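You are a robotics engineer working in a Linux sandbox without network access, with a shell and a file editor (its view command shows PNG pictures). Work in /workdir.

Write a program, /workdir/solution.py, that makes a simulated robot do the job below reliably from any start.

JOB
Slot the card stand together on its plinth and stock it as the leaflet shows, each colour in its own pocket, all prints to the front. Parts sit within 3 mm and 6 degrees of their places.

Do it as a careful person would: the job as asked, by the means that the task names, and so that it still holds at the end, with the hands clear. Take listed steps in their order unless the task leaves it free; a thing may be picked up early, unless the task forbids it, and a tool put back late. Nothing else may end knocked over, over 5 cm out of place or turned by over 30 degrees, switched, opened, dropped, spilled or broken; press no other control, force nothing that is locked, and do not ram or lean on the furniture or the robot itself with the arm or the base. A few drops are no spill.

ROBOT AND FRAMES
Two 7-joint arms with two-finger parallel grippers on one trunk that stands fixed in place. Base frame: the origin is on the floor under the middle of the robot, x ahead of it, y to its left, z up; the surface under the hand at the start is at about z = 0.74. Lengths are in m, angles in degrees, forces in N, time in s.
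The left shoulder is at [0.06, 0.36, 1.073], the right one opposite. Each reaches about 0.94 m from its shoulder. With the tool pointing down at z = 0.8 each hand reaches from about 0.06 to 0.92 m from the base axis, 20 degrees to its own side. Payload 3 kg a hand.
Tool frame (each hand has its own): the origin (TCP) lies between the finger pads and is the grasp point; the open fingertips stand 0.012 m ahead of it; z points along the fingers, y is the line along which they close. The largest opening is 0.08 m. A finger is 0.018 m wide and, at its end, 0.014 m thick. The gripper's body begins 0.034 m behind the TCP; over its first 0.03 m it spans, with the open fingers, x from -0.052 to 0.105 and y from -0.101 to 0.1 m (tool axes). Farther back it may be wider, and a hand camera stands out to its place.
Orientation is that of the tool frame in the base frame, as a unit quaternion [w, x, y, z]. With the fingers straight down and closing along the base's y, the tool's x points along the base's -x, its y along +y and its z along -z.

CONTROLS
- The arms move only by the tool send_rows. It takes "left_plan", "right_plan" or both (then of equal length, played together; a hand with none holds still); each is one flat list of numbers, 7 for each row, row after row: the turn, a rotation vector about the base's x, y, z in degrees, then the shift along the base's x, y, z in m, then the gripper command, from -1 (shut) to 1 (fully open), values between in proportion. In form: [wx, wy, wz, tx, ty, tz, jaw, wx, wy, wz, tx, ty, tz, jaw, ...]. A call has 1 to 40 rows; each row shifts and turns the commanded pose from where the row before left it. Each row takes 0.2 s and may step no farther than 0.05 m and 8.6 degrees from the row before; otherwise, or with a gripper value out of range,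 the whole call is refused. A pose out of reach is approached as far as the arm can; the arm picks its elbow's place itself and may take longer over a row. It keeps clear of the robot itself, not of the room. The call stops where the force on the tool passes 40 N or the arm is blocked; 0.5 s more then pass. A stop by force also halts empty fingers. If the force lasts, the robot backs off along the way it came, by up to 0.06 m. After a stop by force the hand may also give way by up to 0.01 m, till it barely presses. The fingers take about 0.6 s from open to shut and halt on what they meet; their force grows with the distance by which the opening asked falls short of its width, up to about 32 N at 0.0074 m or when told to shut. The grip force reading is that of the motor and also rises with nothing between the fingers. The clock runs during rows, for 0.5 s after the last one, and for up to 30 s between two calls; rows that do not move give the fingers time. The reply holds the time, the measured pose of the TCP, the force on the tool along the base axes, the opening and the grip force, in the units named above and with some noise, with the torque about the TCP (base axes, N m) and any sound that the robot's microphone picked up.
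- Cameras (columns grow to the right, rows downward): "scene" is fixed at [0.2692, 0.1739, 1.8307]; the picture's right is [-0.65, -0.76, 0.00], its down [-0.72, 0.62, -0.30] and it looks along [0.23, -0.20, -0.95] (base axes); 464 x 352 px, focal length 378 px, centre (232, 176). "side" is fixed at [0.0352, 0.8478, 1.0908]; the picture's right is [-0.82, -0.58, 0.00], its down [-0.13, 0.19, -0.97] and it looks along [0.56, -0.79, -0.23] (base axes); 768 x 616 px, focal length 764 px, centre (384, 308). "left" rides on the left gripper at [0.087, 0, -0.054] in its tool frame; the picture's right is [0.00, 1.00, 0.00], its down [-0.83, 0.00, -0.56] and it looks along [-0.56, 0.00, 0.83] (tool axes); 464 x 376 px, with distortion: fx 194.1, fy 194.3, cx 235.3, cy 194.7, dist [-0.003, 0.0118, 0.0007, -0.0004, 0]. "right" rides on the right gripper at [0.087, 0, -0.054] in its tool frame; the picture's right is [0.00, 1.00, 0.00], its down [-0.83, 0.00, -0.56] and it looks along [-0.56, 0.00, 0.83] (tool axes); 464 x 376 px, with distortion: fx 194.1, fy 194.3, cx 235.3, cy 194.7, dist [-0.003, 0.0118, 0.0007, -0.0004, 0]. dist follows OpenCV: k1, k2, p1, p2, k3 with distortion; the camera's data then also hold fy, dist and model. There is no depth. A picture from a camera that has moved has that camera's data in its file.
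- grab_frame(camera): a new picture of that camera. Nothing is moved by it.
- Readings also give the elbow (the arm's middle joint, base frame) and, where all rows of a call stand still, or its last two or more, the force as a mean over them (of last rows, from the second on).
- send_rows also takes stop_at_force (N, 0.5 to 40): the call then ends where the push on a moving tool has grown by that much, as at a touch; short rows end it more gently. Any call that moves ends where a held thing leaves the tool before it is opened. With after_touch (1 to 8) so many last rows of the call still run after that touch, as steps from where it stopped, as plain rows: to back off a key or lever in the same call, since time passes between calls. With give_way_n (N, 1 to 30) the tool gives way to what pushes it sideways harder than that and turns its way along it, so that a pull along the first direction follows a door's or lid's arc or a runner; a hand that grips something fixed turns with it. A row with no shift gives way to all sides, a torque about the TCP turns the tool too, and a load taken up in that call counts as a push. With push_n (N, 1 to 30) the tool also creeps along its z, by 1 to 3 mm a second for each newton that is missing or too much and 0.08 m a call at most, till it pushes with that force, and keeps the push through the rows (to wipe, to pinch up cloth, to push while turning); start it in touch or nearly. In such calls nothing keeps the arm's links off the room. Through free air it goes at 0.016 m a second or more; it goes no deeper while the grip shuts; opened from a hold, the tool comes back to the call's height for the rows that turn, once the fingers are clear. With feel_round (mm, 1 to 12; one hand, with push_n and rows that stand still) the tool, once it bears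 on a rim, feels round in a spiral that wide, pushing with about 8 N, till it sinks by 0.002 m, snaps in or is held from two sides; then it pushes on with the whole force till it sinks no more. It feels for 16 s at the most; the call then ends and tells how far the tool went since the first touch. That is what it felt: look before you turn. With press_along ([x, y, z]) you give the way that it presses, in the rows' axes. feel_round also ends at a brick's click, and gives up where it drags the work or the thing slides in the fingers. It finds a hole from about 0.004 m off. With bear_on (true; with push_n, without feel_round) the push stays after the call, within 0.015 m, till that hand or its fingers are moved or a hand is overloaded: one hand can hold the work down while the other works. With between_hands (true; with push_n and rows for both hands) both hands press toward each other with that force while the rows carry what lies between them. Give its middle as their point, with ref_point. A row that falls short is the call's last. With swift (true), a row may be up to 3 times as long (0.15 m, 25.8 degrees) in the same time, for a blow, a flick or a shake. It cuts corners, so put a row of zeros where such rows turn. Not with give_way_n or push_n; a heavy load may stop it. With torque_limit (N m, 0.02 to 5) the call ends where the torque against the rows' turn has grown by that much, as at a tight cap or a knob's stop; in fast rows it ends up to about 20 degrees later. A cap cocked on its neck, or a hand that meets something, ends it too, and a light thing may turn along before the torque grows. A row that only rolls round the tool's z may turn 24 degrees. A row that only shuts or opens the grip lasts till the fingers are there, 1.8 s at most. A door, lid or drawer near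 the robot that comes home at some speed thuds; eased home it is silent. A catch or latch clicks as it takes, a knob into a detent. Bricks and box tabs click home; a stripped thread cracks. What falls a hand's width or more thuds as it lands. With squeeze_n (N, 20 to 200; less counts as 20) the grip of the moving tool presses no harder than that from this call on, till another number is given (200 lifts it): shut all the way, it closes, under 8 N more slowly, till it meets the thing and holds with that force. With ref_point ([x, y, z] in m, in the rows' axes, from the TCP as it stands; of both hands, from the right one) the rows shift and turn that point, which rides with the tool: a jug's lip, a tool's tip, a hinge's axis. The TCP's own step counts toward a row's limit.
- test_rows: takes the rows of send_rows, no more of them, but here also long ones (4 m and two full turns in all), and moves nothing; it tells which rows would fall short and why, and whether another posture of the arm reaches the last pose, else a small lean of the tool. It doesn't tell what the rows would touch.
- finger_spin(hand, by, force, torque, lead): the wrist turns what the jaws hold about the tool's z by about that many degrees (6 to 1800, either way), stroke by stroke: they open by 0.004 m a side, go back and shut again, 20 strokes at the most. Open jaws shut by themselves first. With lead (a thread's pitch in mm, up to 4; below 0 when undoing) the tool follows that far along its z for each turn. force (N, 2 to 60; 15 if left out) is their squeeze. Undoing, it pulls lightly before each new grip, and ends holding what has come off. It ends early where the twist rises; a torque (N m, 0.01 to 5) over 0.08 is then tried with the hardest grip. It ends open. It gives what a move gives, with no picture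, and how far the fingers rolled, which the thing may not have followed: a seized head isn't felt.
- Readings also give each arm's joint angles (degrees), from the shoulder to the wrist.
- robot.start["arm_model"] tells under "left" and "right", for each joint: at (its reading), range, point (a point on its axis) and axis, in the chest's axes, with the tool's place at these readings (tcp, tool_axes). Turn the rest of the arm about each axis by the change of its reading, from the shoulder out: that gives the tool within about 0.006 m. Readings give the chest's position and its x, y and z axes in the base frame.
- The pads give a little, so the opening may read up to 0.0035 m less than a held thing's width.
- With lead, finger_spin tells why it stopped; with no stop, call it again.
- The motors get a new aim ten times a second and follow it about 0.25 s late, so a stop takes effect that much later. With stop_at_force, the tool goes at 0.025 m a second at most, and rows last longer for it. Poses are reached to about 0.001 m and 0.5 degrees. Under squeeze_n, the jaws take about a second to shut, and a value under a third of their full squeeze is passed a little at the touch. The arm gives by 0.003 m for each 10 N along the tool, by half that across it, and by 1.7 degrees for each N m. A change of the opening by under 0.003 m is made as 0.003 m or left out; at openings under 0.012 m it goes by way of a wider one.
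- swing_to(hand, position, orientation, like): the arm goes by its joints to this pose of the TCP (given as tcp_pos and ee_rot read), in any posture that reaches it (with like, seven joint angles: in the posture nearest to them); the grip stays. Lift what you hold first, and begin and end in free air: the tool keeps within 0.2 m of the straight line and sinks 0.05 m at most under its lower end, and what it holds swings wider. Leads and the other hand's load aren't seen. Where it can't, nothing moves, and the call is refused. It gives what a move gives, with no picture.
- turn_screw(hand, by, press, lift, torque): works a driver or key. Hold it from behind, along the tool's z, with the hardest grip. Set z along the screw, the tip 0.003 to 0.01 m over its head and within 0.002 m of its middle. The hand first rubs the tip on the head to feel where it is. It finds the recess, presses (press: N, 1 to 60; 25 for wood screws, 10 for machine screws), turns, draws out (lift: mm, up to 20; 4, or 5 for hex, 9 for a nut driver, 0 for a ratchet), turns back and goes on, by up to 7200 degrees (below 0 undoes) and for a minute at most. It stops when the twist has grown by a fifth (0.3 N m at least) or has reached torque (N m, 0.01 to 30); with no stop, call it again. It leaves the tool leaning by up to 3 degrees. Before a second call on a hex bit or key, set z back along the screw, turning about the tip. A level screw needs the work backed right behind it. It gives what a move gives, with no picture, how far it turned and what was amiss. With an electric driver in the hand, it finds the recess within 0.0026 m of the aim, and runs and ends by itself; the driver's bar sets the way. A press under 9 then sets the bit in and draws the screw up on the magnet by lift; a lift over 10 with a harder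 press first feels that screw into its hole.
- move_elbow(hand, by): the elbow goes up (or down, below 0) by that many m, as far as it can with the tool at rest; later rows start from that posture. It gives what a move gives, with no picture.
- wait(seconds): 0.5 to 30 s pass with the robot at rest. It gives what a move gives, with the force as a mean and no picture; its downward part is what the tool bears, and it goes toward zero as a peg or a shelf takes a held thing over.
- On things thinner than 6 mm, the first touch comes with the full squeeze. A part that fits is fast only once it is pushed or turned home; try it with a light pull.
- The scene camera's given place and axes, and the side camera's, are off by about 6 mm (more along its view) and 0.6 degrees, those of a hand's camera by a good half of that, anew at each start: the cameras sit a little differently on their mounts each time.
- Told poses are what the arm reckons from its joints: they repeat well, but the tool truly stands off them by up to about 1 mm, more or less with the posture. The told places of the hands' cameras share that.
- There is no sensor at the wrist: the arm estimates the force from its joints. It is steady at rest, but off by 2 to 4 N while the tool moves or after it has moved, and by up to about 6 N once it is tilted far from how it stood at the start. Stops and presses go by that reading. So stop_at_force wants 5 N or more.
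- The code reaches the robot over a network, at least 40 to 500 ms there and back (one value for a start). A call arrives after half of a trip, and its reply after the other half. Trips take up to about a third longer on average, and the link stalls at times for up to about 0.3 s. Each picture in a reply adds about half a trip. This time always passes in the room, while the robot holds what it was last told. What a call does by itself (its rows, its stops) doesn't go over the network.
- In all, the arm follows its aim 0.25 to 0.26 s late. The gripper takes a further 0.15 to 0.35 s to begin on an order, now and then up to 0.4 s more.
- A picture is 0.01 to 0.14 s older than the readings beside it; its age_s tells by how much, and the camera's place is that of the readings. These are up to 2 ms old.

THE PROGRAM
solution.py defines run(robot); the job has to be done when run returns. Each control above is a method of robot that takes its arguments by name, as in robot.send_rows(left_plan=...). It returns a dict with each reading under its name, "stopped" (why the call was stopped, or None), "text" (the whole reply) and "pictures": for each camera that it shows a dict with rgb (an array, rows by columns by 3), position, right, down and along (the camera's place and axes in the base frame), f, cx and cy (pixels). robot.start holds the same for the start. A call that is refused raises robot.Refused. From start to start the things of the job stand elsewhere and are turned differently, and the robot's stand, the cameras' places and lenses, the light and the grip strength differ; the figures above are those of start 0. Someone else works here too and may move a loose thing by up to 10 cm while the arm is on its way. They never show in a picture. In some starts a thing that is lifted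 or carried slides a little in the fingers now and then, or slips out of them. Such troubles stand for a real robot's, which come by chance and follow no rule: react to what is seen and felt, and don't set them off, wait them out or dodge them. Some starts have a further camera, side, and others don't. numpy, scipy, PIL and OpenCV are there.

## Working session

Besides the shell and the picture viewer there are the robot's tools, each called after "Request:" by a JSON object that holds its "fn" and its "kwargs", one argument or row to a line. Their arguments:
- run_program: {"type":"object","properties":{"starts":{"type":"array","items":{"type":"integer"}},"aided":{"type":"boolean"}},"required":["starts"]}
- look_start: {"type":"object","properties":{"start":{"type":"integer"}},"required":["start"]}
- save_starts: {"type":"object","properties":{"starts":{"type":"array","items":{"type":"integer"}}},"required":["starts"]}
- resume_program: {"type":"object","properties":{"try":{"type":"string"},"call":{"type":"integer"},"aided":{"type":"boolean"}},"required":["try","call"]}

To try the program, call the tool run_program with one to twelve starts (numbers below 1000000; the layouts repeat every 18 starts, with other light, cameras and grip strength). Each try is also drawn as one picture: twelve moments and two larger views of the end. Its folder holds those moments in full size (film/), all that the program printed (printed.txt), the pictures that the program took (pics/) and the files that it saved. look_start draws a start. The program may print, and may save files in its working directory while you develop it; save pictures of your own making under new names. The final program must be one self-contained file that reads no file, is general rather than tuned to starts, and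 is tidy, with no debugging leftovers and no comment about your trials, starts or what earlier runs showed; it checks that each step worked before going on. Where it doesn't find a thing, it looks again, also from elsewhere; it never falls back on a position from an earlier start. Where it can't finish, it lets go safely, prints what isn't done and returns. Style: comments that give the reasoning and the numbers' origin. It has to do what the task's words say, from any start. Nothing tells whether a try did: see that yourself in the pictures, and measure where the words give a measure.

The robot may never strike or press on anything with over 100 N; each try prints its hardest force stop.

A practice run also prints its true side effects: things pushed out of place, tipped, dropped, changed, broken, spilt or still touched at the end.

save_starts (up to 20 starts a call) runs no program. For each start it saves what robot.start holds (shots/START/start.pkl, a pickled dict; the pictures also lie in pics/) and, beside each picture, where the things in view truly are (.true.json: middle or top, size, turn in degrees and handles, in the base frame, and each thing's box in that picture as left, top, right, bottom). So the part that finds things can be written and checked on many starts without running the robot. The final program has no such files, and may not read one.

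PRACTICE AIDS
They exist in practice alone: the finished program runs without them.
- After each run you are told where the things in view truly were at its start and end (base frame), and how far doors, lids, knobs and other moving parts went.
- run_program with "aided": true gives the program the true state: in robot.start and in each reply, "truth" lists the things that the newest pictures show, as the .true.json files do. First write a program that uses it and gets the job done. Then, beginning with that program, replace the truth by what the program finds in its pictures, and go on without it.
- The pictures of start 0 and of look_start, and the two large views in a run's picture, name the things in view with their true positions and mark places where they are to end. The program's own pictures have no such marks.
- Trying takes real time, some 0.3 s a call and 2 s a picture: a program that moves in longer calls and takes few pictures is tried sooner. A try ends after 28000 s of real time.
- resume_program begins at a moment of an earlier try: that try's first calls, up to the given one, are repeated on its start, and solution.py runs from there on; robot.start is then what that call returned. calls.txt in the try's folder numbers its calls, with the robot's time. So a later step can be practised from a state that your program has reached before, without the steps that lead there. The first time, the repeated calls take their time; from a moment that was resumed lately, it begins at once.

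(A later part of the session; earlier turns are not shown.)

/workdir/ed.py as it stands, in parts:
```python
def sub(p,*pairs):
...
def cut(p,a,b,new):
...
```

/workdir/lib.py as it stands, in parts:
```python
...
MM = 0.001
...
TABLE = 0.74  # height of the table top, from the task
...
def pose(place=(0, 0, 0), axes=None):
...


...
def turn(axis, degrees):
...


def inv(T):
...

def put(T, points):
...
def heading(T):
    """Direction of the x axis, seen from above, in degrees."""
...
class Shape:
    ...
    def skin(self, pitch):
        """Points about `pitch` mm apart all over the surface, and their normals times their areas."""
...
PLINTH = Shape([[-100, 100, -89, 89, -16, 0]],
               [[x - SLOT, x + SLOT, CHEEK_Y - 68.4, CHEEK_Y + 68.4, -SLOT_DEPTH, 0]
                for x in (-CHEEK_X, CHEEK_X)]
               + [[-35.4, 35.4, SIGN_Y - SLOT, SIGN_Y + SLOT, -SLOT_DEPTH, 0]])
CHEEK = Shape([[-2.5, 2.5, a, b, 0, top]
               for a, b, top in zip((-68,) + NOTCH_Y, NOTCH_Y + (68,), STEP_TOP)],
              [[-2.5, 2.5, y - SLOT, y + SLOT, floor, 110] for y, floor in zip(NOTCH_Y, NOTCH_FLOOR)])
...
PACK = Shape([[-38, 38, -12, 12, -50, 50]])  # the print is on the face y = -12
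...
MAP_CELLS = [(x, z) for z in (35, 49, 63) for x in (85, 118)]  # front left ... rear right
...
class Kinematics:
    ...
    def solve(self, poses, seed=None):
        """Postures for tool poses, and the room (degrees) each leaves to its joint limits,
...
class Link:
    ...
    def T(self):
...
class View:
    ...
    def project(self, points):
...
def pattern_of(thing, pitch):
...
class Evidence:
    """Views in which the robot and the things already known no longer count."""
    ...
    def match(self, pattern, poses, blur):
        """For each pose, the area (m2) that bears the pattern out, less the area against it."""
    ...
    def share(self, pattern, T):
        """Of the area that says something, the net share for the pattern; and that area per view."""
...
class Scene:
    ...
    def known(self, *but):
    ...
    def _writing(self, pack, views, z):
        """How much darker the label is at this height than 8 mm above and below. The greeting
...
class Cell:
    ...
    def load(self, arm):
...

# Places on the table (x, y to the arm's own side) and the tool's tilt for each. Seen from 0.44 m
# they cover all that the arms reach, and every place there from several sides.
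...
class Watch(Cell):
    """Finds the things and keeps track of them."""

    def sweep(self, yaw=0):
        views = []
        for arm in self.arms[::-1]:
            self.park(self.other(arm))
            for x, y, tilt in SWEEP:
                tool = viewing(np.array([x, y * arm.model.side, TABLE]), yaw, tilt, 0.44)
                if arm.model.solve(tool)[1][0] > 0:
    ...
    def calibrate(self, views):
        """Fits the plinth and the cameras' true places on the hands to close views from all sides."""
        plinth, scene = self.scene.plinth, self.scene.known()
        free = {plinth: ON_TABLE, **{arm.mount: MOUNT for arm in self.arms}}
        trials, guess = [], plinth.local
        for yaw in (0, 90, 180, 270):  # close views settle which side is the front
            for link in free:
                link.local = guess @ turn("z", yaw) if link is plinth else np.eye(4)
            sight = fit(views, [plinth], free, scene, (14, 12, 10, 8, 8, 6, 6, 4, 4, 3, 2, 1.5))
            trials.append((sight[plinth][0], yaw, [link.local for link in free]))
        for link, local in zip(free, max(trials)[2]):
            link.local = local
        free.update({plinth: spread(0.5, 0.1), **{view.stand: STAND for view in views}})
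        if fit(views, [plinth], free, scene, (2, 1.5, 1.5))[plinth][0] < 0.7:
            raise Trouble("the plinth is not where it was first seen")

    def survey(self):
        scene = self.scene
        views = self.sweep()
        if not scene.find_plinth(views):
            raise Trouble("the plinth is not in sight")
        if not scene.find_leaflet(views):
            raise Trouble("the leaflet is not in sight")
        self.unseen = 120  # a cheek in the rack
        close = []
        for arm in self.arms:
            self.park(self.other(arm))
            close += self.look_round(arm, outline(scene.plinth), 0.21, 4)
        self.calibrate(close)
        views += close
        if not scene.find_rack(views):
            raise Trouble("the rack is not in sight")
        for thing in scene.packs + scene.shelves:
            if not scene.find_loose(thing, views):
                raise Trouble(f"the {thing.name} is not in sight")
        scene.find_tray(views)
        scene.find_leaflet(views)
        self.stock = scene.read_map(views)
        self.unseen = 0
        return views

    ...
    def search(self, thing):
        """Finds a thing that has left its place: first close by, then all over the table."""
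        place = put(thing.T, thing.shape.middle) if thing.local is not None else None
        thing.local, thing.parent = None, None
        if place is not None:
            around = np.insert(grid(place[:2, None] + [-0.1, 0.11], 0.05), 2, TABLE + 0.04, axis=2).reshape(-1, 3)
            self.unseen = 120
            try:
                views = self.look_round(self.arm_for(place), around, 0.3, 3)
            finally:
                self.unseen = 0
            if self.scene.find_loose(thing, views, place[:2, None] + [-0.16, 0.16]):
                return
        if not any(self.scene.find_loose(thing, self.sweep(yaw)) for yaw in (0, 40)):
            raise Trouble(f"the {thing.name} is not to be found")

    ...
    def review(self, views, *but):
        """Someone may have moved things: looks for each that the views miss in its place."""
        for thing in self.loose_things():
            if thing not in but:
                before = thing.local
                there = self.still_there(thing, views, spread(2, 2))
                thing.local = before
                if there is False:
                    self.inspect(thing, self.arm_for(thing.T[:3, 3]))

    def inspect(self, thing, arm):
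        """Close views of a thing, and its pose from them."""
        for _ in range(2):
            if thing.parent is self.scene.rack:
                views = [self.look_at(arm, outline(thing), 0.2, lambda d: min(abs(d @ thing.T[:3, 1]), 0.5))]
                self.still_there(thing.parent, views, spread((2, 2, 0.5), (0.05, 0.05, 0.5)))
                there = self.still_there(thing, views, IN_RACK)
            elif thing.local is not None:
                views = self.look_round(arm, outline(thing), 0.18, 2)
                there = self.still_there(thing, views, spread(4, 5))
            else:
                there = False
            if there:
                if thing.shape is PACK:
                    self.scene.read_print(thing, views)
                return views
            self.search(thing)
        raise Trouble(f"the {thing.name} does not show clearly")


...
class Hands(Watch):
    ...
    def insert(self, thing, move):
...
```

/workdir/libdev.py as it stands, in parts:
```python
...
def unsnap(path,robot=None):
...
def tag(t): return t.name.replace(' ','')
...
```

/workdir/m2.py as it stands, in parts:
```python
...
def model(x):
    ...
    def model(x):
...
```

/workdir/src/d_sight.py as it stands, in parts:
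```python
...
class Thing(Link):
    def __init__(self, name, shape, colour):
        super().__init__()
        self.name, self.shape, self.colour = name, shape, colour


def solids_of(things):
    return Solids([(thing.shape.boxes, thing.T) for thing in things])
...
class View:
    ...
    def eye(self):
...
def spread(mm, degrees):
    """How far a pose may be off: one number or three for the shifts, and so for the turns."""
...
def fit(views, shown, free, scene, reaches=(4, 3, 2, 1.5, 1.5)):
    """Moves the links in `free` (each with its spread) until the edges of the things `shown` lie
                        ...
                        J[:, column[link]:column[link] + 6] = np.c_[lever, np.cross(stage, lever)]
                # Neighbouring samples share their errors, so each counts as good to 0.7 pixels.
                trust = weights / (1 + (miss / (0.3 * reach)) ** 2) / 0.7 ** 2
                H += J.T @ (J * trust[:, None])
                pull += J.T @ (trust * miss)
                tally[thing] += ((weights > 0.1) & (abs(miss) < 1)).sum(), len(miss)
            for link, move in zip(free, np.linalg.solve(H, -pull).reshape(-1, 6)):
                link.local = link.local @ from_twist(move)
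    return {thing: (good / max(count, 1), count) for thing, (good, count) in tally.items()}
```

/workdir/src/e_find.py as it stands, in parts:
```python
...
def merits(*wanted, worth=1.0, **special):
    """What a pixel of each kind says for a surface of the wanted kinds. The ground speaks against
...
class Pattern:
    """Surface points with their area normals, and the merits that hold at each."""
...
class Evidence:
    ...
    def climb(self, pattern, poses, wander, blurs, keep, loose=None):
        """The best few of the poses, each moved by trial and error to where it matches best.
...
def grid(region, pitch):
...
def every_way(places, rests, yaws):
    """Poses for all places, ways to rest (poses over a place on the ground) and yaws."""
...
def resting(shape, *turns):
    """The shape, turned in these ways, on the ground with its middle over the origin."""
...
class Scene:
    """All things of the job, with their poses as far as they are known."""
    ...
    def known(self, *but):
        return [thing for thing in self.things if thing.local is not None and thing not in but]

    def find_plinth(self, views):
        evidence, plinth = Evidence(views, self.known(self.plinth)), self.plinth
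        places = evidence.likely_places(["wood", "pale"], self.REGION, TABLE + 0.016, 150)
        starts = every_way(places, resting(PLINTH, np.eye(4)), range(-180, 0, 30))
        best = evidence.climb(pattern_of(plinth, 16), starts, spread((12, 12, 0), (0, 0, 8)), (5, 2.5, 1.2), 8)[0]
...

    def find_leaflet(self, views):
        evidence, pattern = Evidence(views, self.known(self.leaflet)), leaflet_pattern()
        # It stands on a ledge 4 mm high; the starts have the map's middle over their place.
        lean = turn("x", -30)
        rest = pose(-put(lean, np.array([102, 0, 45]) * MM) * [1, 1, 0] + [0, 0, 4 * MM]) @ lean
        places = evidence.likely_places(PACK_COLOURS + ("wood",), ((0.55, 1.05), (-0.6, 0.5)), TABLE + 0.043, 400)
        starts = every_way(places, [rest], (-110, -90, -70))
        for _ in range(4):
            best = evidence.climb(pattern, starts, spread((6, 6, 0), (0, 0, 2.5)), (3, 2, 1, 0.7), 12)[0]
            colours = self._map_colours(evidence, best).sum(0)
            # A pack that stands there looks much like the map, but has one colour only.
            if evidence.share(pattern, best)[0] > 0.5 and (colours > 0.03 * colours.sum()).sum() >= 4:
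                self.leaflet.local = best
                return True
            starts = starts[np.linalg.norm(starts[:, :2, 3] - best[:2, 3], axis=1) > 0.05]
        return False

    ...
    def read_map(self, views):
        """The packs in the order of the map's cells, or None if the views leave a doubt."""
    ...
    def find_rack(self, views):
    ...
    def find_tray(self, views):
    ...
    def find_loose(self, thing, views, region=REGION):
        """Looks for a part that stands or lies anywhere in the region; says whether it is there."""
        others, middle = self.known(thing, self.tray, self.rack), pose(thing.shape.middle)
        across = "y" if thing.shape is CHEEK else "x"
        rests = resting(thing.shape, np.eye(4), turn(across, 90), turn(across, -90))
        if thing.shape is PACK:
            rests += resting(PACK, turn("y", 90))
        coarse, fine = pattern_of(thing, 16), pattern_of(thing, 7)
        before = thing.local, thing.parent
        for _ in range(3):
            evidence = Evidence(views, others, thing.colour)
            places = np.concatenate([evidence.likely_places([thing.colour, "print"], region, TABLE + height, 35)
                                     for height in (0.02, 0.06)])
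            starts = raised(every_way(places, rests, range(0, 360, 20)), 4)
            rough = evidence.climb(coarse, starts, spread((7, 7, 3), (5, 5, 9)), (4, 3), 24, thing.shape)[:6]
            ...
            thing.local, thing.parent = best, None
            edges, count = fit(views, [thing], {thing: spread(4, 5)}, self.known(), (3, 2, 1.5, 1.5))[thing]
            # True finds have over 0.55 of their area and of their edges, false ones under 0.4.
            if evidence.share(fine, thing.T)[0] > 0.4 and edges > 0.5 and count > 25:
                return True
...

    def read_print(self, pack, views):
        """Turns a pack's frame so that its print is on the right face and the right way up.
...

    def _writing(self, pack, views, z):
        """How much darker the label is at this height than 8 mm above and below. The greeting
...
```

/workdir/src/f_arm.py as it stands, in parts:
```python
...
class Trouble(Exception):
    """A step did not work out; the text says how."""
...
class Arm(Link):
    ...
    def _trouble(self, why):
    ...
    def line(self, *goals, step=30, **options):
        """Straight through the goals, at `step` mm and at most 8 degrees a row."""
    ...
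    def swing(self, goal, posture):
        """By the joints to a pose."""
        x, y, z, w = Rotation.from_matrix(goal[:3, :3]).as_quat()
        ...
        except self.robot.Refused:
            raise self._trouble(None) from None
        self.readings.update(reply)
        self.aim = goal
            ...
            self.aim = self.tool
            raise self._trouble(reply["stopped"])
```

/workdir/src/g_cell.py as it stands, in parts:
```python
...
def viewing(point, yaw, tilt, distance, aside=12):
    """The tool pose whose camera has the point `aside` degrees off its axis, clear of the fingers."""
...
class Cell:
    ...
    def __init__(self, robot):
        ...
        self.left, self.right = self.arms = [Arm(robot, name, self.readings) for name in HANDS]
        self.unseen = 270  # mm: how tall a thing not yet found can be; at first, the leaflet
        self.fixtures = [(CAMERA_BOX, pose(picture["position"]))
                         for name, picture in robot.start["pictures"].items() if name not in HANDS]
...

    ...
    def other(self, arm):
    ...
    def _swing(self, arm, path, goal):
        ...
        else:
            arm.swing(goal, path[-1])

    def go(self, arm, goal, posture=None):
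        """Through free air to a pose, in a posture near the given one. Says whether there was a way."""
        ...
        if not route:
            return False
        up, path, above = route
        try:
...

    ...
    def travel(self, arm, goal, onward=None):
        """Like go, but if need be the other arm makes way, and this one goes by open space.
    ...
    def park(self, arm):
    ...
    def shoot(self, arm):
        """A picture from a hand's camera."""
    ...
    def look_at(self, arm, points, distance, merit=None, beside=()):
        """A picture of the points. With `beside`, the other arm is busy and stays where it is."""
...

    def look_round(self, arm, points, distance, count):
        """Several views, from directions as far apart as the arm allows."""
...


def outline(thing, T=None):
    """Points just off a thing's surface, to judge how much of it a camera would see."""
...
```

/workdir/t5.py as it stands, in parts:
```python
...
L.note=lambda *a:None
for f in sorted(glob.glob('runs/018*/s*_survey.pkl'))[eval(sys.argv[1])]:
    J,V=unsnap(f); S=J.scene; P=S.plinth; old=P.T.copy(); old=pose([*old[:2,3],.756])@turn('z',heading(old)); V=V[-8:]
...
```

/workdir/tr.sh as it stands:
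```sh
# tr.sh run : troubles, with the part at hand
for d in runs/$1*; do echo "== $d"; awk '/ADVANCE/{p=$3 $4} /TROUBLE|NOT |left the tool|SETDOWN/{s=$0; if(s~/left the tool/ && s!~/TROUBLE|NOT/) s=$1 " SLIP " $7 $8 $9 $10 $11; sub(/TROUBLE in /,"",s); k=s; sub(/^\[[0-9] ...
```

Request:
{"fn": "resume_program", "kwargs": {
  "try": "018_start18",
  "call": 320
}}

```text
start 18: the program ran to its end; ended at 567 s after 8 calls; force stops 0; side effects: none; picture: runs/021_start18/film.png
truly, at the start (base frame, m): card stand plinth middle [0.516, -0.044, 0.748], turned -94.0 degrees; price sign middle [0.38, 0.315, 0.77], turned -72.0 degrees; low cross board middle [0.423, 0.329, 0.777], turned -72.0 degrees; cross board middle [0.466, 0.342, 0.792], turned -72.0 degrees; cross board middle [0.509, 0.356, 0.792], turned -72.0 degrees; tall cross board middle [0.552, 0.37, 0.797], turned -72.0 degrees; stepped cheek middle [0.595, 0.384, 0.802], turned -72.0 degrees; stepped cheek middle [0.637, 0.398, 0.802], turned -72.0 degrees; pocket shelf middle [0.3, -0.325, 0.773], turned -87.0 degrees; pocket shelf middle [0.404, -0.31, 0.778], turned -90.0 degrees; pocket shelf middle [0.463, -0.31, 0.778], turned -90.0 degrees; note card pack middle [0.578, -0.366, 0.798], turned -90.0 degrees; note card pack middle [0.632, -0.24, 0.798], turned 72.0 degrees; note card pack middle [0.522, -0.366, 0.798], turned -90.0 degrees; note card pack middle [0.7, -0.311, 0.79], turned -121.0 degrees; note card pack middle [0.578, -0.254, 0.798], turned -90.0 degrees
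truly, at the end (base frame, m): card stand plinth middle [0.516, -0.044, 0.748], turned -94.0 degrees; price sign middle [0.38, 0.315, 0.77], turned -72.0 degrees; low cross board middle [0.474, -0.041, 0.787], turned -94.0 degrees; cross board middle [0.51, -0.044, 0.802], turned -94.0 degrees; cross board middle [0.545, -0.046, 0.832], turned -94.0 degrees; tall cross board middle [0.581, -0.048, 0.867], turned -94.0 degrees; stepped cheek middle [0.523, -0.115, 0.799], turned -4.0 degrees; stepped cheek middle [0.532, 0.025, 0.799], turned -4.0 degrees; pocket shelf middle [0.3, -0.325, 0.773], turned -87.0 degrees; pocket shelf middle [0.563, -0.047, 0.872], turned 86.0 degrees; pocket shelf middle [0.527, -0.044, 0.842], turned -94.0 degrees; note card pack middle [0.578, -0.366, 0.798], turned -90.0 degrees; note card pack middle [0.632, -0.24, 0.798], turned 72.0 degrees; note card pack middle [0.522, -0.366, 0.798], turned -90.0 degrees; note card pack middle [0.7, -0.311, 0.79], turned -121.0 degrees; note card pack middle [0.578, -0.254, 0.798], turned -90.0 degrees
```

```bash
cd /workdir && cut -c1-900 runs/021_start18/log.txt
```

```text
[304] [0.53 0.01 1.03] [ 0.23 -0.72  1.1 ]
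[304] line every row is in reach
[305]   REFUSED swing_to it found no way there; nothing moved
[305] no 0 [31.81]
[306]   REFUSED swing_to it found no way there; nothing moved
[306] no 15 [40.]
[307]   REFUSED swing_to it found no way there; nothing moved
[307] no 30 [40.]
[308]   REFUSED swing_to it found no way there; nothing moved
[308] no 45 [40.]
[309]   REFUSED swing_to it found no way there; nothing moved
[309] no 60 [40.]
[310]    swing l 0  t 562.4 [ 378.5 -324.7  855.2] F [0.3, -0.4, -1.4] gap 79.9 
[310] ok 90 [40.]
[311]    send_ l 10  t 566.5 [ 288.8 -325.   854.5] F [0.1, -0.6, -0.9] gap 79.9 
```

```bash
cd /workdir
for d in runs/018_* runs/015_* runs/016_*; do awk -v d=${d#runs/} '/ pick /{p=$3 $4} /squeeze_n/{for(i=1;i<=NF;i++) if($i=="t"){t0=$(i+1)}; g=$0; sub(/.* t [0-9.]+ \[/,"",g); sub(/\].*/,"",g)} /left the tool/ && !/TROUBLE|NOT|Trouble/{s=$0; for(i=1;i<=NF;i++) if($i=="t"){t1=$(i+1)}; sub(/.* t [0-9.]+ \[/,"",s); sub(/\].*/,"",s); split(g,a," "); split(s,b," "); printf "%s %s %s dt %.1f d %.0f %.0f %.0f  %s\n", d,$1,p,t1-t0,b[1]-a[1],b[2]-a[2],b[3]-a[3],$2} /slipped out/&&/TROUBLE/{print d,$1,p,"slipped(check)"} /FIND .* True/&&p{print "      ",substr($0,1,110)}' $d/log.txt; done
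```

```text
       [488]    FIND pink pack True (array([491.57, -79.56, 775.14]), array([0.51, 0.86, 0.06]))
       [530]    FIND pink pack True (array([ 521.57, -253.49,  798.39]), array([-0.  , -0.02,  1.  ]))
       [540]    FIND pink pack True (array([485.53, -82.25, 800.28]), array([-0.31, -0.  ,  0.95]))
018_start19 [150] board2 dt 5.0 d -0 0 130  swing
018_start19 [419] yellowpack dt 4.6 d 0 -1 156  send_
       [427]    FIND yellow pack True (array([ 752.41, -429.4 ,  752.02]), array([0., 1., 0.]))
018_start19 [459] yellowpack dt 4.1 d 0 -0 129  send_
       [467]    FIND yellow pack True (array([ 437.22, -402.08,  759.28]), array([-0.01,  1.  , -0.  ]))
018_start19 [525] yellowpack dt 3.9 d 0 1 131  send_
       [533]    FIND yellow pack True (array([ 455.01, -403.64,  797.2 ]), array([0., 0., 1.]))
018_start25 [364] shelf1 dt 1.4 d -1 0 40  send_
       [376]    FIND shelf 1 True (array([ 354.45, -310.23,  777.32]), array([0., 0., 1.]))
018_start25 [590] pinkpack dt 3.2 d 0 -0 128  send_
       [599]    FIND pink pack True (array([592.01, 166.6 , 790.08]), array([ 0., -0.,  1.]))
       [712]    FIND pink pack True (array([425.45,  -6.5 , 800.47]), array([0.33, 0.  , 0.94]))
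018_start30 [142] board1 dt 1.5 d 0 0 39  send_
       [178]    FIND board 1 True (array([478.07, 302.75, 777.55]), array([-0.  ,  0.01,  1.  ]))
018_start30 [307] inpick slipped(check)
018_start30 [308] inpick dt 2.1 d -0 -0 41  send_
       [328]    FIND shelf 2 True (array([ 453.57, -308.86,  777.54]), array([-0.,  0.,  1.]))
       [649]    FIND green pack True (array([616.83,  -0.26, 759.86]), array([-0.02,  0.99, -0.14]))
       [662]    FIND green pack True (array([617.57, -61.86, 763.7 ]), array([-0.09,  0.97,  0.24]))
015_start0 [211] board4 dt 2.6 d 0 0 65  send_
016_start7 [145] cheek2 dt 3.7 d -0 -0 131  send_
       [153]    FIND cheek 2 True (array([577.99, 351.75, 802.26]), array([-0., -0.,  1.]))
```

```bash
cd /workdir && cat offd.py && cat > t8.py <<'E'
from offd import *
import glob,sys
L.note=lambda *a:None
for run in sys.argv[1:]:
  print(run)
  for f in sorted(glob.glob(f'runs/{run}/s*_[im]_*pack.pkl')):
    J,V=unsnap(f); S=J.scene; name=f.split('_')[-1][:-8]; p=[x for x in S.packs if x.colour==name][0]
    ev=Evidence(V,S.known(p,S.tray,S.rack),p.colour); m=ev.match(pattern_of(p,7),np.array([p.T,p.T@turn('z',180)]),.7)*1e4
    d=[put(inv(p.T),v.eye) for v in V]
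    print(' ',f.split('/')[-1][:9],name[:4],'diff %.0f'%(m[0]-m[1]),'cos',[round(float(-x[1]/np.linalg.norm(x)),2) for x in d],'wr',[round(float(S._writing(p,V,z)),2) for z in (30,-30)],np.round(p.T[2,2],1),end=' |' if '_i_' in f else '\n') if ('_i_' in f or last!=name) else 0
    last=name if '_m_' in f else None
E
python t8.py 018_start19 018_start25 018_start28 2>&1 | cut -c1-330
```

```text
import libdev as L
from libdev import *
from tools import *
import glob
def pic(run,n):
    f=sorted(glob.glob(f'/workdir/runs/{run}/pics/{n:03d}_*.json'))[0]; p=json.load(open(f)); p['rgb']=np.array(Image.open(f[:-4]+'png').convert('RGB')); p['hand']=f.split('_')[-1][:-5]; return p
018_start19
  s0411_i_y yell diff 18 cos [-0.74, -0.21] wr [0.05, 0.05] 1.0 |  s0431_i_y yell diff 35 cos [-0.59, -0.8] wr [0.05, 0.05] 0.0 |  s0450_i_y yell diff 35 cos [-0.8, -0.59] wr [0.05, 0.05] -0.0 |  s0488_i_y yell diff 32 cos [-0.58, -0.95] wr [0.05, 0.05] -0.0 |  s0517_i_y yell diff 10 cos [0.11, -0.37] wr [0.05, 0.05] 1.0 |  s053
  s0570_i_b blue diff 15 cos [0.18, -0.34] wr [0.05, 0.05] 1.0 |  s0589_i_p pink diff 39 cos [-0.93, -0.58] wr [0.05, 0.05] -0.0 |  s0609_i_p pink diff 45 cos [-0.93, -0.79] wr [0.05, 0.05] -0.0 |  s0634_i_p pink diff 22 cos [-0.76, 0.11] wr [0.05, 0.05] 1.0 |  s0649_m_p pink diff 3 cos [-0.01, 0.15] wr [0.05, 0.05] 1.0
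  s0665_i_r red diff 46 cos [0.2, 0.79] wr [0.05, -0.01] 1.0 |  s0681_m_r red diff 1 cos [0.0, 0.15] wr [0.05, 0.05] 1.0
  s0697_i_b blue diff 45 cos [0.29, 0.6] wr [0.08, -0.01] 1.0 |  s0715_m_b blue diff 4 cos [0.0, 0.83] wr [0.05, -0.0] 1.0
  s0732_i_g gree diff 11 cos [0.18, -0.29] wr [0.05, 0.05] 1.0 |  s0748_m_g gree diff 17 cos [-0.0, 0.42] wr [0.05, -0.01] 1.0
  s0765_i_p purp diff 26 cos [0.28, -0.56] wr [0.06, 0.0] 1.0 |  s0780_m_p purp diff 3 cos [0.0, 0.15] wr [0.05, 0.05] 1.0
018_start25
  s0543_i_p pink diff 10 cos [-0.32, 0.13] wr [0.05, 0.05] 1.0 |  s0562_m_p pink diff -0 cos [0.0, 0.03] wr [0.05, 0.05] 1.0
  s0579_i_p pink diff 10 cos [-0.43, 0.07] wr [0.05, 0.05] 1.0 |  s0604_i_p pink diff 6 cos [-0.09, -0.27] wr [0.05, 0.05] 1.0 |  s0621_m_p pink diff 13 cos [0.02, 0.29] wr [0.05, -0.02] 1.0
  s0636_i_y yell diff 21 cos [0.51, -0.21] wr [0.06, -0.02] 1.0 |  s0654_m_y yell diff 9 cos [0.01, 0.3] wr [0.05, -0.01] 1.0
  s0671_i_b blue diff 28 cos [0.27, -0.56] wr [0.05, 0.05] 1.0 |  s0688_m_b blue diff -0 cos [0.01, 0.02] wr [0.05, 0.05] 1.0
  s0702_i_b blue diff 42 cos [-0.07, 0.76] wr [0.06, -0.0] 1.0 |  s0717_m_b blue diff 8 cos [0.02, 0.27] wr [0.05, 0.05] 1.0
  s0733_i_b blue diff 11 cos [0.18, 0.14] wr [0.05, 0.05] 1.0 |  s0747_m_b blue diff 0 cos [0.01, 0.02] wr [0.05, 0.05] 1.0
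  s0764_i_r red diff 22 cos [0.15, -0.65] wr [0.05, 0.05] 1.0 |  s0779_m_r red diff 8 cos [0.01, 0.29] wr [0.05, -0.0] 1.0
  s0796_i_g gree diff 23 cos [0.18, -0.62] wr [0.05, 0.05] 1.0 |  s0812_m_g gree diff 8 cos [0.01, 0.3] wr [0.05, -0.01] 1.0
  s0830_i_p purp diff 27 cos [0.26, -0.56] wr [0.05, 0.05] 1.0 |  s0846_m_p purp diff 9 cos [0.01, 0.3] wr [0.05, -0.01] 1.0
018_start28
  s0381_i_p pink diff 23 cos [0.08, 0.45] wr [0.22, -0.01] 1.0 |  s0398_m_p pink diff 4 cos [-0.01, 0.19] wr [0.05, 0.05] 1.0
  s0416_i_y yell diff 2 cos [-0.16, -0.16] wr [0.05, 0.05] 1.0 |  s0433_m_y yell diff 0 cos [-0.0, 0.12] wr [0.05, 0.05] 1.0
  s0451_i_b blue diff 27 cos [0.28, -0.53] wr [0.15, -0.01] 1.0 |  s0468_m_b blue diff 3 cos [-0.01, 0.17] wr [0.05, 0.05] 1.0
  s0485_i_r red diff 38 cos [-0.89, -0.6] wr [0.05, 0.05] -0.1 |  s0505_i_r red diff 18 cos [-0.64, -0.16] wr [0.05, 0.05] 1.0 |  s0519_m_r red diff 19 cos [-0.01, 0.46] wr [0.05, 0.0] 1.0
  s0536_i_g gree diff 22 cos [-0.32, -0.6] wr [0.05, 0.05] 1.0 |  s0553_m_g gree diff 2 cos [-0.0, 0.1] wr [0.05, 0.05] 1.0
  s0571_i_p purp diff 26 cos [-0.19, 0.43] wr [0.1, -0.0] 1.0 |  s0588_m_p purp diff 0 cos [-0.0, 0.11] wr [0.05, 0.05] 1.0
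```

```bash
cd /workdir && bash tr.sh 018 100 7; grep -c SEARCH runs/018*/log.txt; cat runs/018_start27/printed.txt | head -5; ls runs/018_start27 | grep -v pkl
```

```text
== runs/018_start18
shelf3 [326] pick : there is no free way for the left hand
shelf3 [411] NOT shelf 3
pinkpack [474] measure : the pink pack is not as it should be
pinkpack [530] inspect : the pink pack does not show clearly
pinkpack [544] next_move : there is no way to grasp the pink pack
pinkpack [544] NOT pink pack
yellowpack [557] pick : the fingers met something at the pink pack
== runs/018_start19
board2 [150] SLIP [472.3242.955.9]F[-1.2,
board2 [150] insert : stopped (left hand): the held thing left the tool
board2 [214] search : the board 2 is not to be found
board2 [214] NOT board 2
yellowpack [419] SLIP [700.5-405.6995.7]F
yellowpack [419] insert : stopped in row 4 (right hand): the held thing left the tool
yellowpack [438]   SETDOWN yellow pack [ 0.46 -0.4   0.76] [0. 1. 0.]
== runs/018_start21
cheek1 [66]   SETDOWN yellow pack [0.31 0.06 0.75] [ 0. -1.  0.]
board1 [218] insert : the board 1 does not go in
board4 [773] pick : the board 4 has been moved
board4 [835] insert : the board 4 does not go in
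pricesign [1127]   SETDOWN price sign [ 0.32 -0.22  0.75] [0. 0. 1.]
pricesign [1144] pick : the price sign has been moved
pricesign [1212] search : the price sign is not to be found
== runs/018_start23
cheek2 [97] insert : the cheek 2 met something above its place
board1 [150] inspect : the left camera cannot get a view
board4 [311] insert : the board 4 does not go in
board4 [573] NOT board 4
== runs/018_start24
cheek1 [67] measure : the stand is not as it was
board1 [192] NOT board 1
== runs/018_start25
shelf1 [364] SLIP [353.9-310.3835.8]F
shelf1 [364] pick : stopped in row 4 (right hand): the held thing left the tool
pricesign [487] pick : the price sign has been moved
pricesign [496]   SETDOWN price sign [0.59 0.17 0.74] [0. 0. 1.]
pinkpack [562] insert : the pink pack is the wrong way round
pinkpack [563]   SETDOWN pink pack [0.59 0.17 0.79] [0. 0. 1.]
pinkpack [590] SLIP [590.7165.968.7]F[1.2,
== runs/018_start26
shelf3 [355] pick : there is no free way for the left hand
shelf3 [550] NOT shelf 3
pricesign [565] pick : there is no free way for the right hand
pricesign [663] NOT price sign
pinkpack [690] measure : the pink pack is not as it should be
pinkpack [721] pick : the fingers met something at the pink pack
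pinkpack [765] NOT pink pack
== runs/018_start27
board3 [229] insert : the board 3 does not go in
pricesign [385] pick : the price sign has been moved
pricesign [455] insert : the price sign does not go in
== runs/018_start28
redpack [492]   SETDOWN red pack [ 0.47 -0.3   0.8 ] [0. 0. 1.]
== runs/018_start30
cheek1 [66]   SETDOWN green pack [0.43 0.14 0.79] [0. 0. 1.]
board1 [142] SLIP [478.6302.5846.9]F[0.4,
board1 [142] pick : stopped in row 4 (left hand): the held thing left the tool
shelf2 [307] pick : the shelf 2 has slipped out
shelf2 [308] SLIP [453.8-310.837.1]F
shelf2 [308] recover : stopped in row 1 (right hand): the held thing left the tool
shelf2 [308] NOT shelf 2
runs/018_start18/log.txt:3
runs/018_start19/log.txt:4
runs/018_start21/log.txt:1
runs/018_start23/log.txt:0
runs/018_start24/log.txt:0
runs/018_start25/log.txt:2
runs/018_start26/log.txt:1
runs/018_start27/log.txt:0
runs/018_start28/log.txt:0
runs/018_start30/log.txt:4
calls.txt
film
film.png
log.txt
pics
printed.txt
solution.py
```

```bash
cd /workdir && cat > t9.py <<'E'
from offd import *
import glob,sys
L.note=lambda *a:None
for d in sorted(glob.glob(f'runs/{sys.argv[1]}*')):
    n=int(d.split('start')[-1]); f=glob.glob(d+'/s*_survey.pkl')
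    if not f: continue
    J,V=unsnap(f[0]); P=pickle.load(open(f'data/s{n%18}.pkl','rb')); o=[]
    for t in J.scene.things:
        if t.name in P and t.local is not None:
            e=np.linalg.norm(put(t.T,t.shape.middle)-put(P[t.name],t.shape.middle))*1e3
            if e>3 and t.name!='leaflet': o.append(f'{t.name} {e:.0f}')
    print(n,o)
E
python t9.py 018
```

```text
18 ['shelf 3 10']
19 []
21 ['shelf 1 60', 'shelf 2 59', 'shelf 3 4']
23 ['shelf 1 60', 'shelf 2 58', 'pink pack 4', 'red pack 3']
24 ['plinth 13', 'rack 3', 'tray 8', 'board 3 3', 'board 4 3', 'cheek 1 3', 'cheek 2 3', 'shelf 1 60', 'shelf 2 60', 'shelf 3 13', 'pink pack 16', 'yellow pack 16', 'green pack 8', 'blue pack 9', 'purple pack 9']
25 ['tray 5', 'shelf 1 59', 'shelf 2 60', 'red pack 3']
26 ['price sign 3', 'board 1 3', 'shelf 3 3']
27 ['shelf 2 4', 'shelf 3 7']
28 []
30 []
```

```bash
cd /workdir && rm -rf src_bak2 && cp -r src src_bak2 && cat ed.py && cat > t8.py <<'E'
from offd import *
import glob,sys,collections
L.note=lambda *a:None
R=collections.defaultdict(list)
for run in sys.argv[1:]:
  for f in sorted(glob.glob(f'runs/{run}/s*_i_*.pkl')):
    J,V=unsnap(f); S=J.scene; name=f.split('_')[-1][:-4]; p=[x for x in S.things if tag(x)==name][0]
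    ev=Evidence(V,S.known(p,S.tray,S.rack),p.colour); s,a=ev.share(pattern_of(p,7),p.T)
    R[name if p.shape is not PACK else 'pack'].append('%.2f/%.0f'%(s,a*1e4))
for k,v in R.items(): print(k,*sorted(v)[:9])
E
python t8.py 018_start19 018_start21 018_start25 018_start28 018_start30 018_start27
```

```text
def sub(p,*pairs):
    p='/workdir/'+p; s=open(p).read()
    for a,b in pairs:
        assert a in s,(p,a[:60]); s=s.replace(a,b)
    open(p,'w').write(s)
def cut(p,a,b,new):
    p='/workdir/'+p; s=open(p).read(); i=s.index(a); j=s.index(b,i) if b else len(s); open(p,'w').write(s[:i]+new+s[j:])
cheek1 0.86/8 0.95/9 0.97/8 0.98/9 0.98/9 1.00/8
cheek2 0.68/8 0.94/10 0.97/7 0.97/9 0.98/9 0.99/9
board1 0.85/16 0.88/109 0.91/17 0.92/103 0.92/18 0.94/18 0.97/17
board2 0.11/70 0.18/69 0.87/97 0.93/1 0.93/19 0.96/8 0.96/8 0.98/8 0.98/8
board3 0.73/93 0.74/89 0.86/78 0.94/18 0.97/72 1.00/128 1.00/21 1.00/21 1.00/41
board4 0.92/178 0.95/150 0.95/159 0.95/168 0.95/168 0.95/169 0.95/173
shelf2 0.87/58 0.96/59 0.98/56 0.99/54 0.99/58 0.99/59 0.99/59
shelf3 0.72/51 0.82/53 0.84/53 0.96/59 0.98/59 0.99/60
shelf1 0.95/56 0.98/61 0.99/59 0.99/59 0.99/60 1.00/59 1.00/60
pricesign -1.00/4 0.25/21 0.34/20 0.39/26 0.48/24 0.58/20 0.63/24 0.64/24 0.69/24
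pack 0.91/34 0.92/40 0.94/20 0.95/23 0.95/61 0.96/30 0.96/31 0.96/32 0.96/35
```

```bash
cd /workdir && cat > t10.py <<'E'
from offd import *
import glob,sys
L.note=lambda *a:None
ims=[]
for f in sorted(glob.glob('runs/018_start2[578]/s*_i_pricesign.pkl'))[:6:2]+sorted(glob.glob('runs/018_start21/s*_i_pricesign.pkl'))[-1:]:
    J,V=unsnap(f); p=J.scene.sign; v=V[0]; c=v.project(put(p.T,p.shape.middle)).astype(int)
    im=np.pad(v.rgb.clip(0,255).astype(np.uint8),((100,100),(100,100),(0,0)))[c[1]+30:c[1]+170,c[0]+20:c[0]+180]; ims.append(cv2.resize(im,None,fx=2,fy=2,interpolation=cv2.INTER_CUBIC))
cv2.imwrite('v/a.png',np.hstack(ims)[...,::-1])
E
python t10.py
```

```text
(no output)
```

View /workdir/v/a.png

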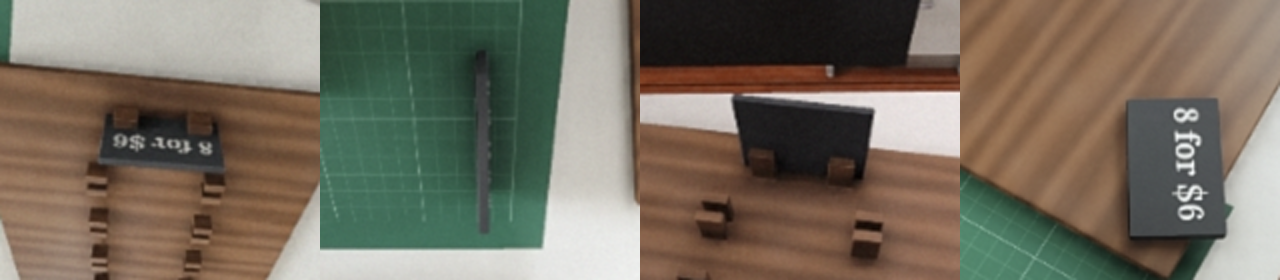

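```bash
cd /workdir && cat > e1.py <<'E'
from ed import *
# ---- arm
sub('src/f_arm.py',
('''        """By the joints to a pose."""''','''        """By the joints to a pose. Says whether the robot took that on."""'''),
('''            raise self._trouble(None) from None
''','''            return False
'''),
('''            raise self._trouble(reply["stopped"])''','''            raise self._trouble(reply["stopped"])
        return True'''))
sub('src/g_cell.py',
('''        else:
            arm.swing(goal, path[-1])
''','''        elif not arm.swing(goal, path[-1]):
            # swing_to keeps farther from the other arm's base than rows do.
            arm.line(*tools[3:-1:3], goal, step=40)
'''))
# ---- things
sub('src/d_sight.py',
('''        self.name, self.shape, self.colour = name, shape, colour
''','''        self.name, self.shape, self.colour = name, shape, colour
        self.last = None   # where it was when it was lost from sight
        self.read = False  # whether its print has shown which way is up
'''))
cut('src/e_find.py','    def read_print(self, pack, views):','    def _writing(','''    def colour_fits(self, thing, views):
        """Edges alone can be found in wood grain too; this asks whether the colour is there."""
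        evidence = Evidence(views, self.known(thing, self.tray, self.rack), thing.colour)
        return evidence.share(pattern_of(thing, 7), thing.T)[0] > -0.3

    def read_print(self, pack, views):
        """Turns a pack's frame so that its print is on the right face and the right way up,
        as far as the views show that."""
        evidence, fine = Evidence(views, self.known(pack, self.tray, self.rack), pack.colour), pattern_of(pack, 7)
        as_it_is, turned = evidence.match(fine, np.array([pack.T, pack.T @ turn("z", 180)]), 0.7)
        if turned > as_it_is + 6e-4:  # a tenth of the label's area
            pack.local, pack.read = pack.local @ turn("z", 180), False
        top, bottom = [self._writing(pack, views, z) for z in (30, -30)]
        if not pack.read and abs(top - bottom) > 0.04:
            pack.local, pack.read = pack.local @ turn("y", 180 * (bottom > top)), True

''')
sub('src/e_find.py',('''        return [thing for thing in self.things if thing.local is not None and thing not in but]
''','''        return [thing for thing in self.things if thing.local is not None and thing not in but]

    def family(self, thing):
        """The thing and all that rides on it."""
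        return [part for part in self.known() if thing in part.chain]
'''),
('''    def find_leaflet(self, views):''','''    def find_stand(self, views):
        """Looks for the plinth, with what is on it, within 0.12 m of where it was."""
        plinth, before, patches = self.plinth, self.plinth.T, []
        family = self.family(plinth)
        for part in family:
            T, (points, normals) = inv(before) @ part.T, part.shape.skin(18)
            # The parts hide one another, so the colour of any of them will do.
            patches.append((put(T, points), normals @ T[:3, :3].T, merits(part.colour, white=0, pale=0)))
        starts = every_way(grid(before[:2, 3:] + [-0.12, 0.13], 0.02).reshape(-1, 2), resting(PLINTH, np.eye(4)),
                           heading(before) + np.arange(-36, 37, 12))
        plinth.local = Evidence(views, self.known(*family)).climb(
            Pattern(*patches), starts, spread((8, 8, 0), (0, 0, 5)), (5, 2.5, 1.2), 8)[0]
        sight = fit(views, family, {plinth: spread((8, 8, 0), (0, 0, 4))}, self.known(), (8, 6, 4, 3, 2, 1.5))
        if share_of(sight.values()) < 0.55:
            plinth.local = before
        return plinth.local is not before

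    def find_leaflet(self, views):'''),
("            # True finds have over 0.55 of their area and of their edges, false ones under 0.4.\n",
 "            # In its true pose a part bears out well over half of its area and of its edges.\n"))
sub('src/d_sight.py',('''    return {thing: (good / max(count, 1), count) for thing, (good, count) in tally.items()}
''','''    return {thing: (good / max(count, 1), count) for thing, (good, count) in tally.items()}


def share_of(sights):
    """The share of all their edge samples that fits of several things bore out."""
    return sum(share * count for share, count in sights) / max(sum(count for _, count in sights), 1)
'''))
E
python e1.py && cat > src/i_watch.py <<'E'
# ---------------------------------------------------------------- knowing where things are

# Places on the table (x, y to the arm's own side) and the tool's tilt for each. Seen from 0.44 m
# they cover all that the arms reach, and every place there from several sides.
SWEEP = ((0.45, 0.1, 5), (0.67, 0.02, 0), (0.71, 0.2, 15), (0.67, 0.48, 15), (0.46, 0.36, 8), (0.34, 0.45, 25))
ON_TABLE = spread((10, 10, 0), (0, 0, 3))  # a thing that lies flat, roughly placed
IN_RACK = spread((0.8, 0.8, 0.3), 0.4)     # the play between the rack's posts
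MOUNT = spread(4, 0.5)                     # a hand camera's told place, from the task
STAND = spread(0.4, 0.06)                  # the arm's own error, from posture to posture


class StandMoved(Trouble):
    """The plinth is not where it was last measured."""


class Watch(Cell):
    """Finds the things and keeps track of them."""

    stock = None  # the packs, in the order of the pockets

    def sweep(self, yaw):
        views = []
        for arm in self.arms[::-1]:
            self.park(self.other(arm))
            for x, y, tilt in SWEEP:
                tool = viewing(np.array([x, y * arm.model.side, TABLE]), yaw, tilt, 0.44)
                with contextlib.suppress(NoWay):
                    if arm.model.solve(tool)[1][0] > 0:
                        self.travel(arm, tool)
                        views.append(self.shoot(arm))
        return views

    def calibrate(self, views):
        """Fits the plinth and the cameras' true places on the hands to close views from all sides."""
        plinth, scene = self.scene.plinth, self.scene.known()
        free = {plinth: ON_TABLE, **{arm.mount: MOUNT for arm in self.arms}}
        trials, guess = [], plinth.local
        for yaw in (0, 90, 180, 270):  # close views settle which side is the front
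            for link in free:
                link.local = guess @ turn("z", yaw) if link is plinth else np.eye(4)
            sight = fit(views, [plinth], free, scene, (14, 12, 10, 8, 8, 6, 6, 4, 4, 3, 2, 1.5))
            trials.append((sight[plinth][0], yaw, [link.local for link in free]))
        for link, local in zip(free, max(trials)[2]):
            link.local = local
        free.update({plinth: spread(0.5, 0.1), **{view.stand: STAND for view in views}})
        if fit(views, [plinth], free, scene, (2, 1.5, 1.5))[plinth][0] < 0.7:
            raise Trouble("the plinth is not where it was first seen")

    def survey(self, yaw):
        """Finds everything anew, with the cameras turned by `yaw` for the first look round."""
        scene = self.scene = Scene()
        self.unseen = 270  # the leaflet
        views = self.sweep(yaw)
        if not (scene.find_plinth(views) and scene.find_leaflet(views)):
            raise Trouble("the plinth or the leaflet is not in sight")
        self.unseen = 120  # a cheek in the rack
        close = []
        for arm in self.arms:
            self.park(self.other(arm))
            close += self.look_round(arm, outline(scene.plinth), 0.21, 4)
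        self.calibrate(close)
        views += close
        if not scene.find_rack(views):
            raise Trouble("the rack is not in sight")
        for thing in scene.packs + scene.shelves:
            if not scene.find_loose(thing, views):
                views += self.sweep(yaw + 40)
                if not scene.find_loose(thing, views):
                    raise Trouble(f"the {thing.name} is not in sight")
        scene.find_tray(views)
        scene.find_leaflet(views)
        self.unseen = 0
        close = self.look_round(self.arm_for(scene.rack.T[:3, 3]), outline(scene.rack), 0.3, 2)
        fit(views + close, scene.family(scene.rack), {scene.rack: spread((3, 3, 0.2), (0.03, 0.03, 1))}, scene.known())
        self.stock = scene.read_map(views) or self.read_map_closely()
        return views

    def read_map_closely(self):
        leaflet = self.scene.leaflet
        cells = put(leaflet.T, np.array([[x, -1, z] for x, z in MAP_CELLS]) * MM)
        views = self.look_round(self.arm_for(cells[0]), cells, 0.25, 3)
        stock = self.scene.find_leaflet(views) and self.scene.read_map(views)
        if not stock:
            raise Trouble("the leaflet's map cannot be read")
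        return stock

    def still_there(self, thing, views, play, refit=True):
        """Fits a thing, with what rides on it, near its last pose. Says whether it is there,
        or None if the views show too little of it to tell."""
        before = thing.local
        sight = fit(views, self.scene.family(thing), {thing: play}, self.scene.known()).values()
        there = share_of(sight) > 0.55 if sum(count for _, count in sight) >= 25 else None
        if not (there and refit):
            thing.local = before
        return there

    def loose_things(self):
        return [thing for thing in self.scene.shelves + self.scene.packs + self.scene.racked
                if thing.local is not None and thing.parent is None]

    def arm_for(self, place):
        """The arm to look at a place: the one on that side, unless it has a part in its hand."""
        near = self.left if place[1] > 0.1 else self.right
        return self.other(near) if self.load(near) else near

    def look_about(self, place, distance):
        """Three views of the table round a place, from above anything that may stand there."""
        around = np.insert(grid(place[:2, None] + [-0.1, 0.11], 0.05), 2, TABLE + 0.04, axis=2)
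        self.unseen = 120
        try:
            return self.look_round(self.arm_for(place), around.reshape(-1, 3), distance, 3)
        finally:
            self.unseen = 0

    @staticmethod
    def lose(thing):
        if thing.local is not None:
            thing.last, thing.local, thing.parent, thing.read = thing.T, None, None, False

    def search(self, thing):
        """Finds a thing that has left its place: first close by, then all over the table."""
        self.lose(thing)
        place = put(thing.last, thing.shape.middle)
        for distance in (0.3, 0.22):
            if self.scene.find_loose(thing, self.look_about(place, distance), place[:2, None] + [-0.16, 0.16]):
                return
        if not any(self.scene.find_loose(thing, self.sweep(yaw)) for yaw in (0, 40)):
            raise Trouble(f"the {thing.name} is not to be found")

    def search_stand(self):
        place = self.scene.plinth.T[:3, 3]
        if not any(self.scene.find_stand(self.look_about(place, distance)) for distance in (0.34, 0.42)):
            raise Trouble("the stand is not to be found")

    def review(self, views, *but):
        """Someone may have moved things: looks for each that the views miss in its place."""
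        for thing in self.loose_things():
            if thing not in but and self.still_there(thing, views, spread(2, 2), refit=False) is False:
                self.inspect(thing, self.arm_for(thing.T[:3, 3]))

    def inspect(self, thing, arm):
        """Close views of a thing, and its pose from them."""
        for _ in range(2):
            if thing in self.scene.racked:
                # Seen edge-on, a flat part would not show where it stands along its slot.
                normal = thing.T[:3, 0 if thing.shape is CHEEK else 1]
                views = self.look_round(arm, outline(thing), 0.2, 1 if thing.parent else 2,
                                        lambda d: min(abs(d @ normal), 0.5))
            else:
                views = self.look_round(arm, outline(thing), 0.18, 2)
            play = IN_RACK if thing.parent is self.scene.rack else spread(4, 5)
            if self.still_there(thing, views, play) and self.scene.colour_fits(thing, views):
                return views + (self.read_label(thing, arm, views) if thing.shape is PACK else [])
            self.search(thing)
        raise Trouble(f"the {thing.name} does not show clearly")

    def read_label(self, pack, arm, views):
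        """Settles which way round a pack is, if need be with more views, which it returns."""
        self.scene.read_print(pack, views)
        more = []
        while not pack.read and len(more) < 2 and pack.T[2, 1] < 0.5:  # no view gets under a pack
            front = -pack.T[:3, 1]
            marks = put(pack.T, np.array([[x, -14, z] for x in (-15, 15) for z in (-30, 22, 38)]) * MM)
            more.append(self.look_at(arm, marks, 0.15 + 0.04 * len(more), lambda d: 3 * min(d @ front, 0.75)))
            self.still_there(pack, views + more, spread(1, 1))
            self.scene.read_print(pack, views + more)
        return more
E
python - <<'E'
import sys; sys.path.insert(0,'/workdir')
from ed import *
cut('src/g_cell.py','    def look_round(self','def outline','''    def look_round(self, arm, points, distance, count, merit=lambda d: 0):
        """Several views, from directions as far apart as the arm allows."""
        views, sights = [], []

        def novelty(d):
            return merit(d) + 1.5 * min([np.linalg.norm(d - sight) for sight in sights] + [0.9])

        for _ in range(count):
            views.append(self.look_at(arm, points, distance, novelty))
            sight = views[-1].eye - points.mean(0)
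            sights.append(sight / np.linalg.norm(sight))
        return views


''')
sub('src/g_cell.py',("        self.unseen = 270  # mm: how tall a thing not yet found can be; at first, the leaflet\n","        self.unseen = 0  # mm: how tall a thing can be that has not been found yet\n"))
E
```

```text
(no output)
```

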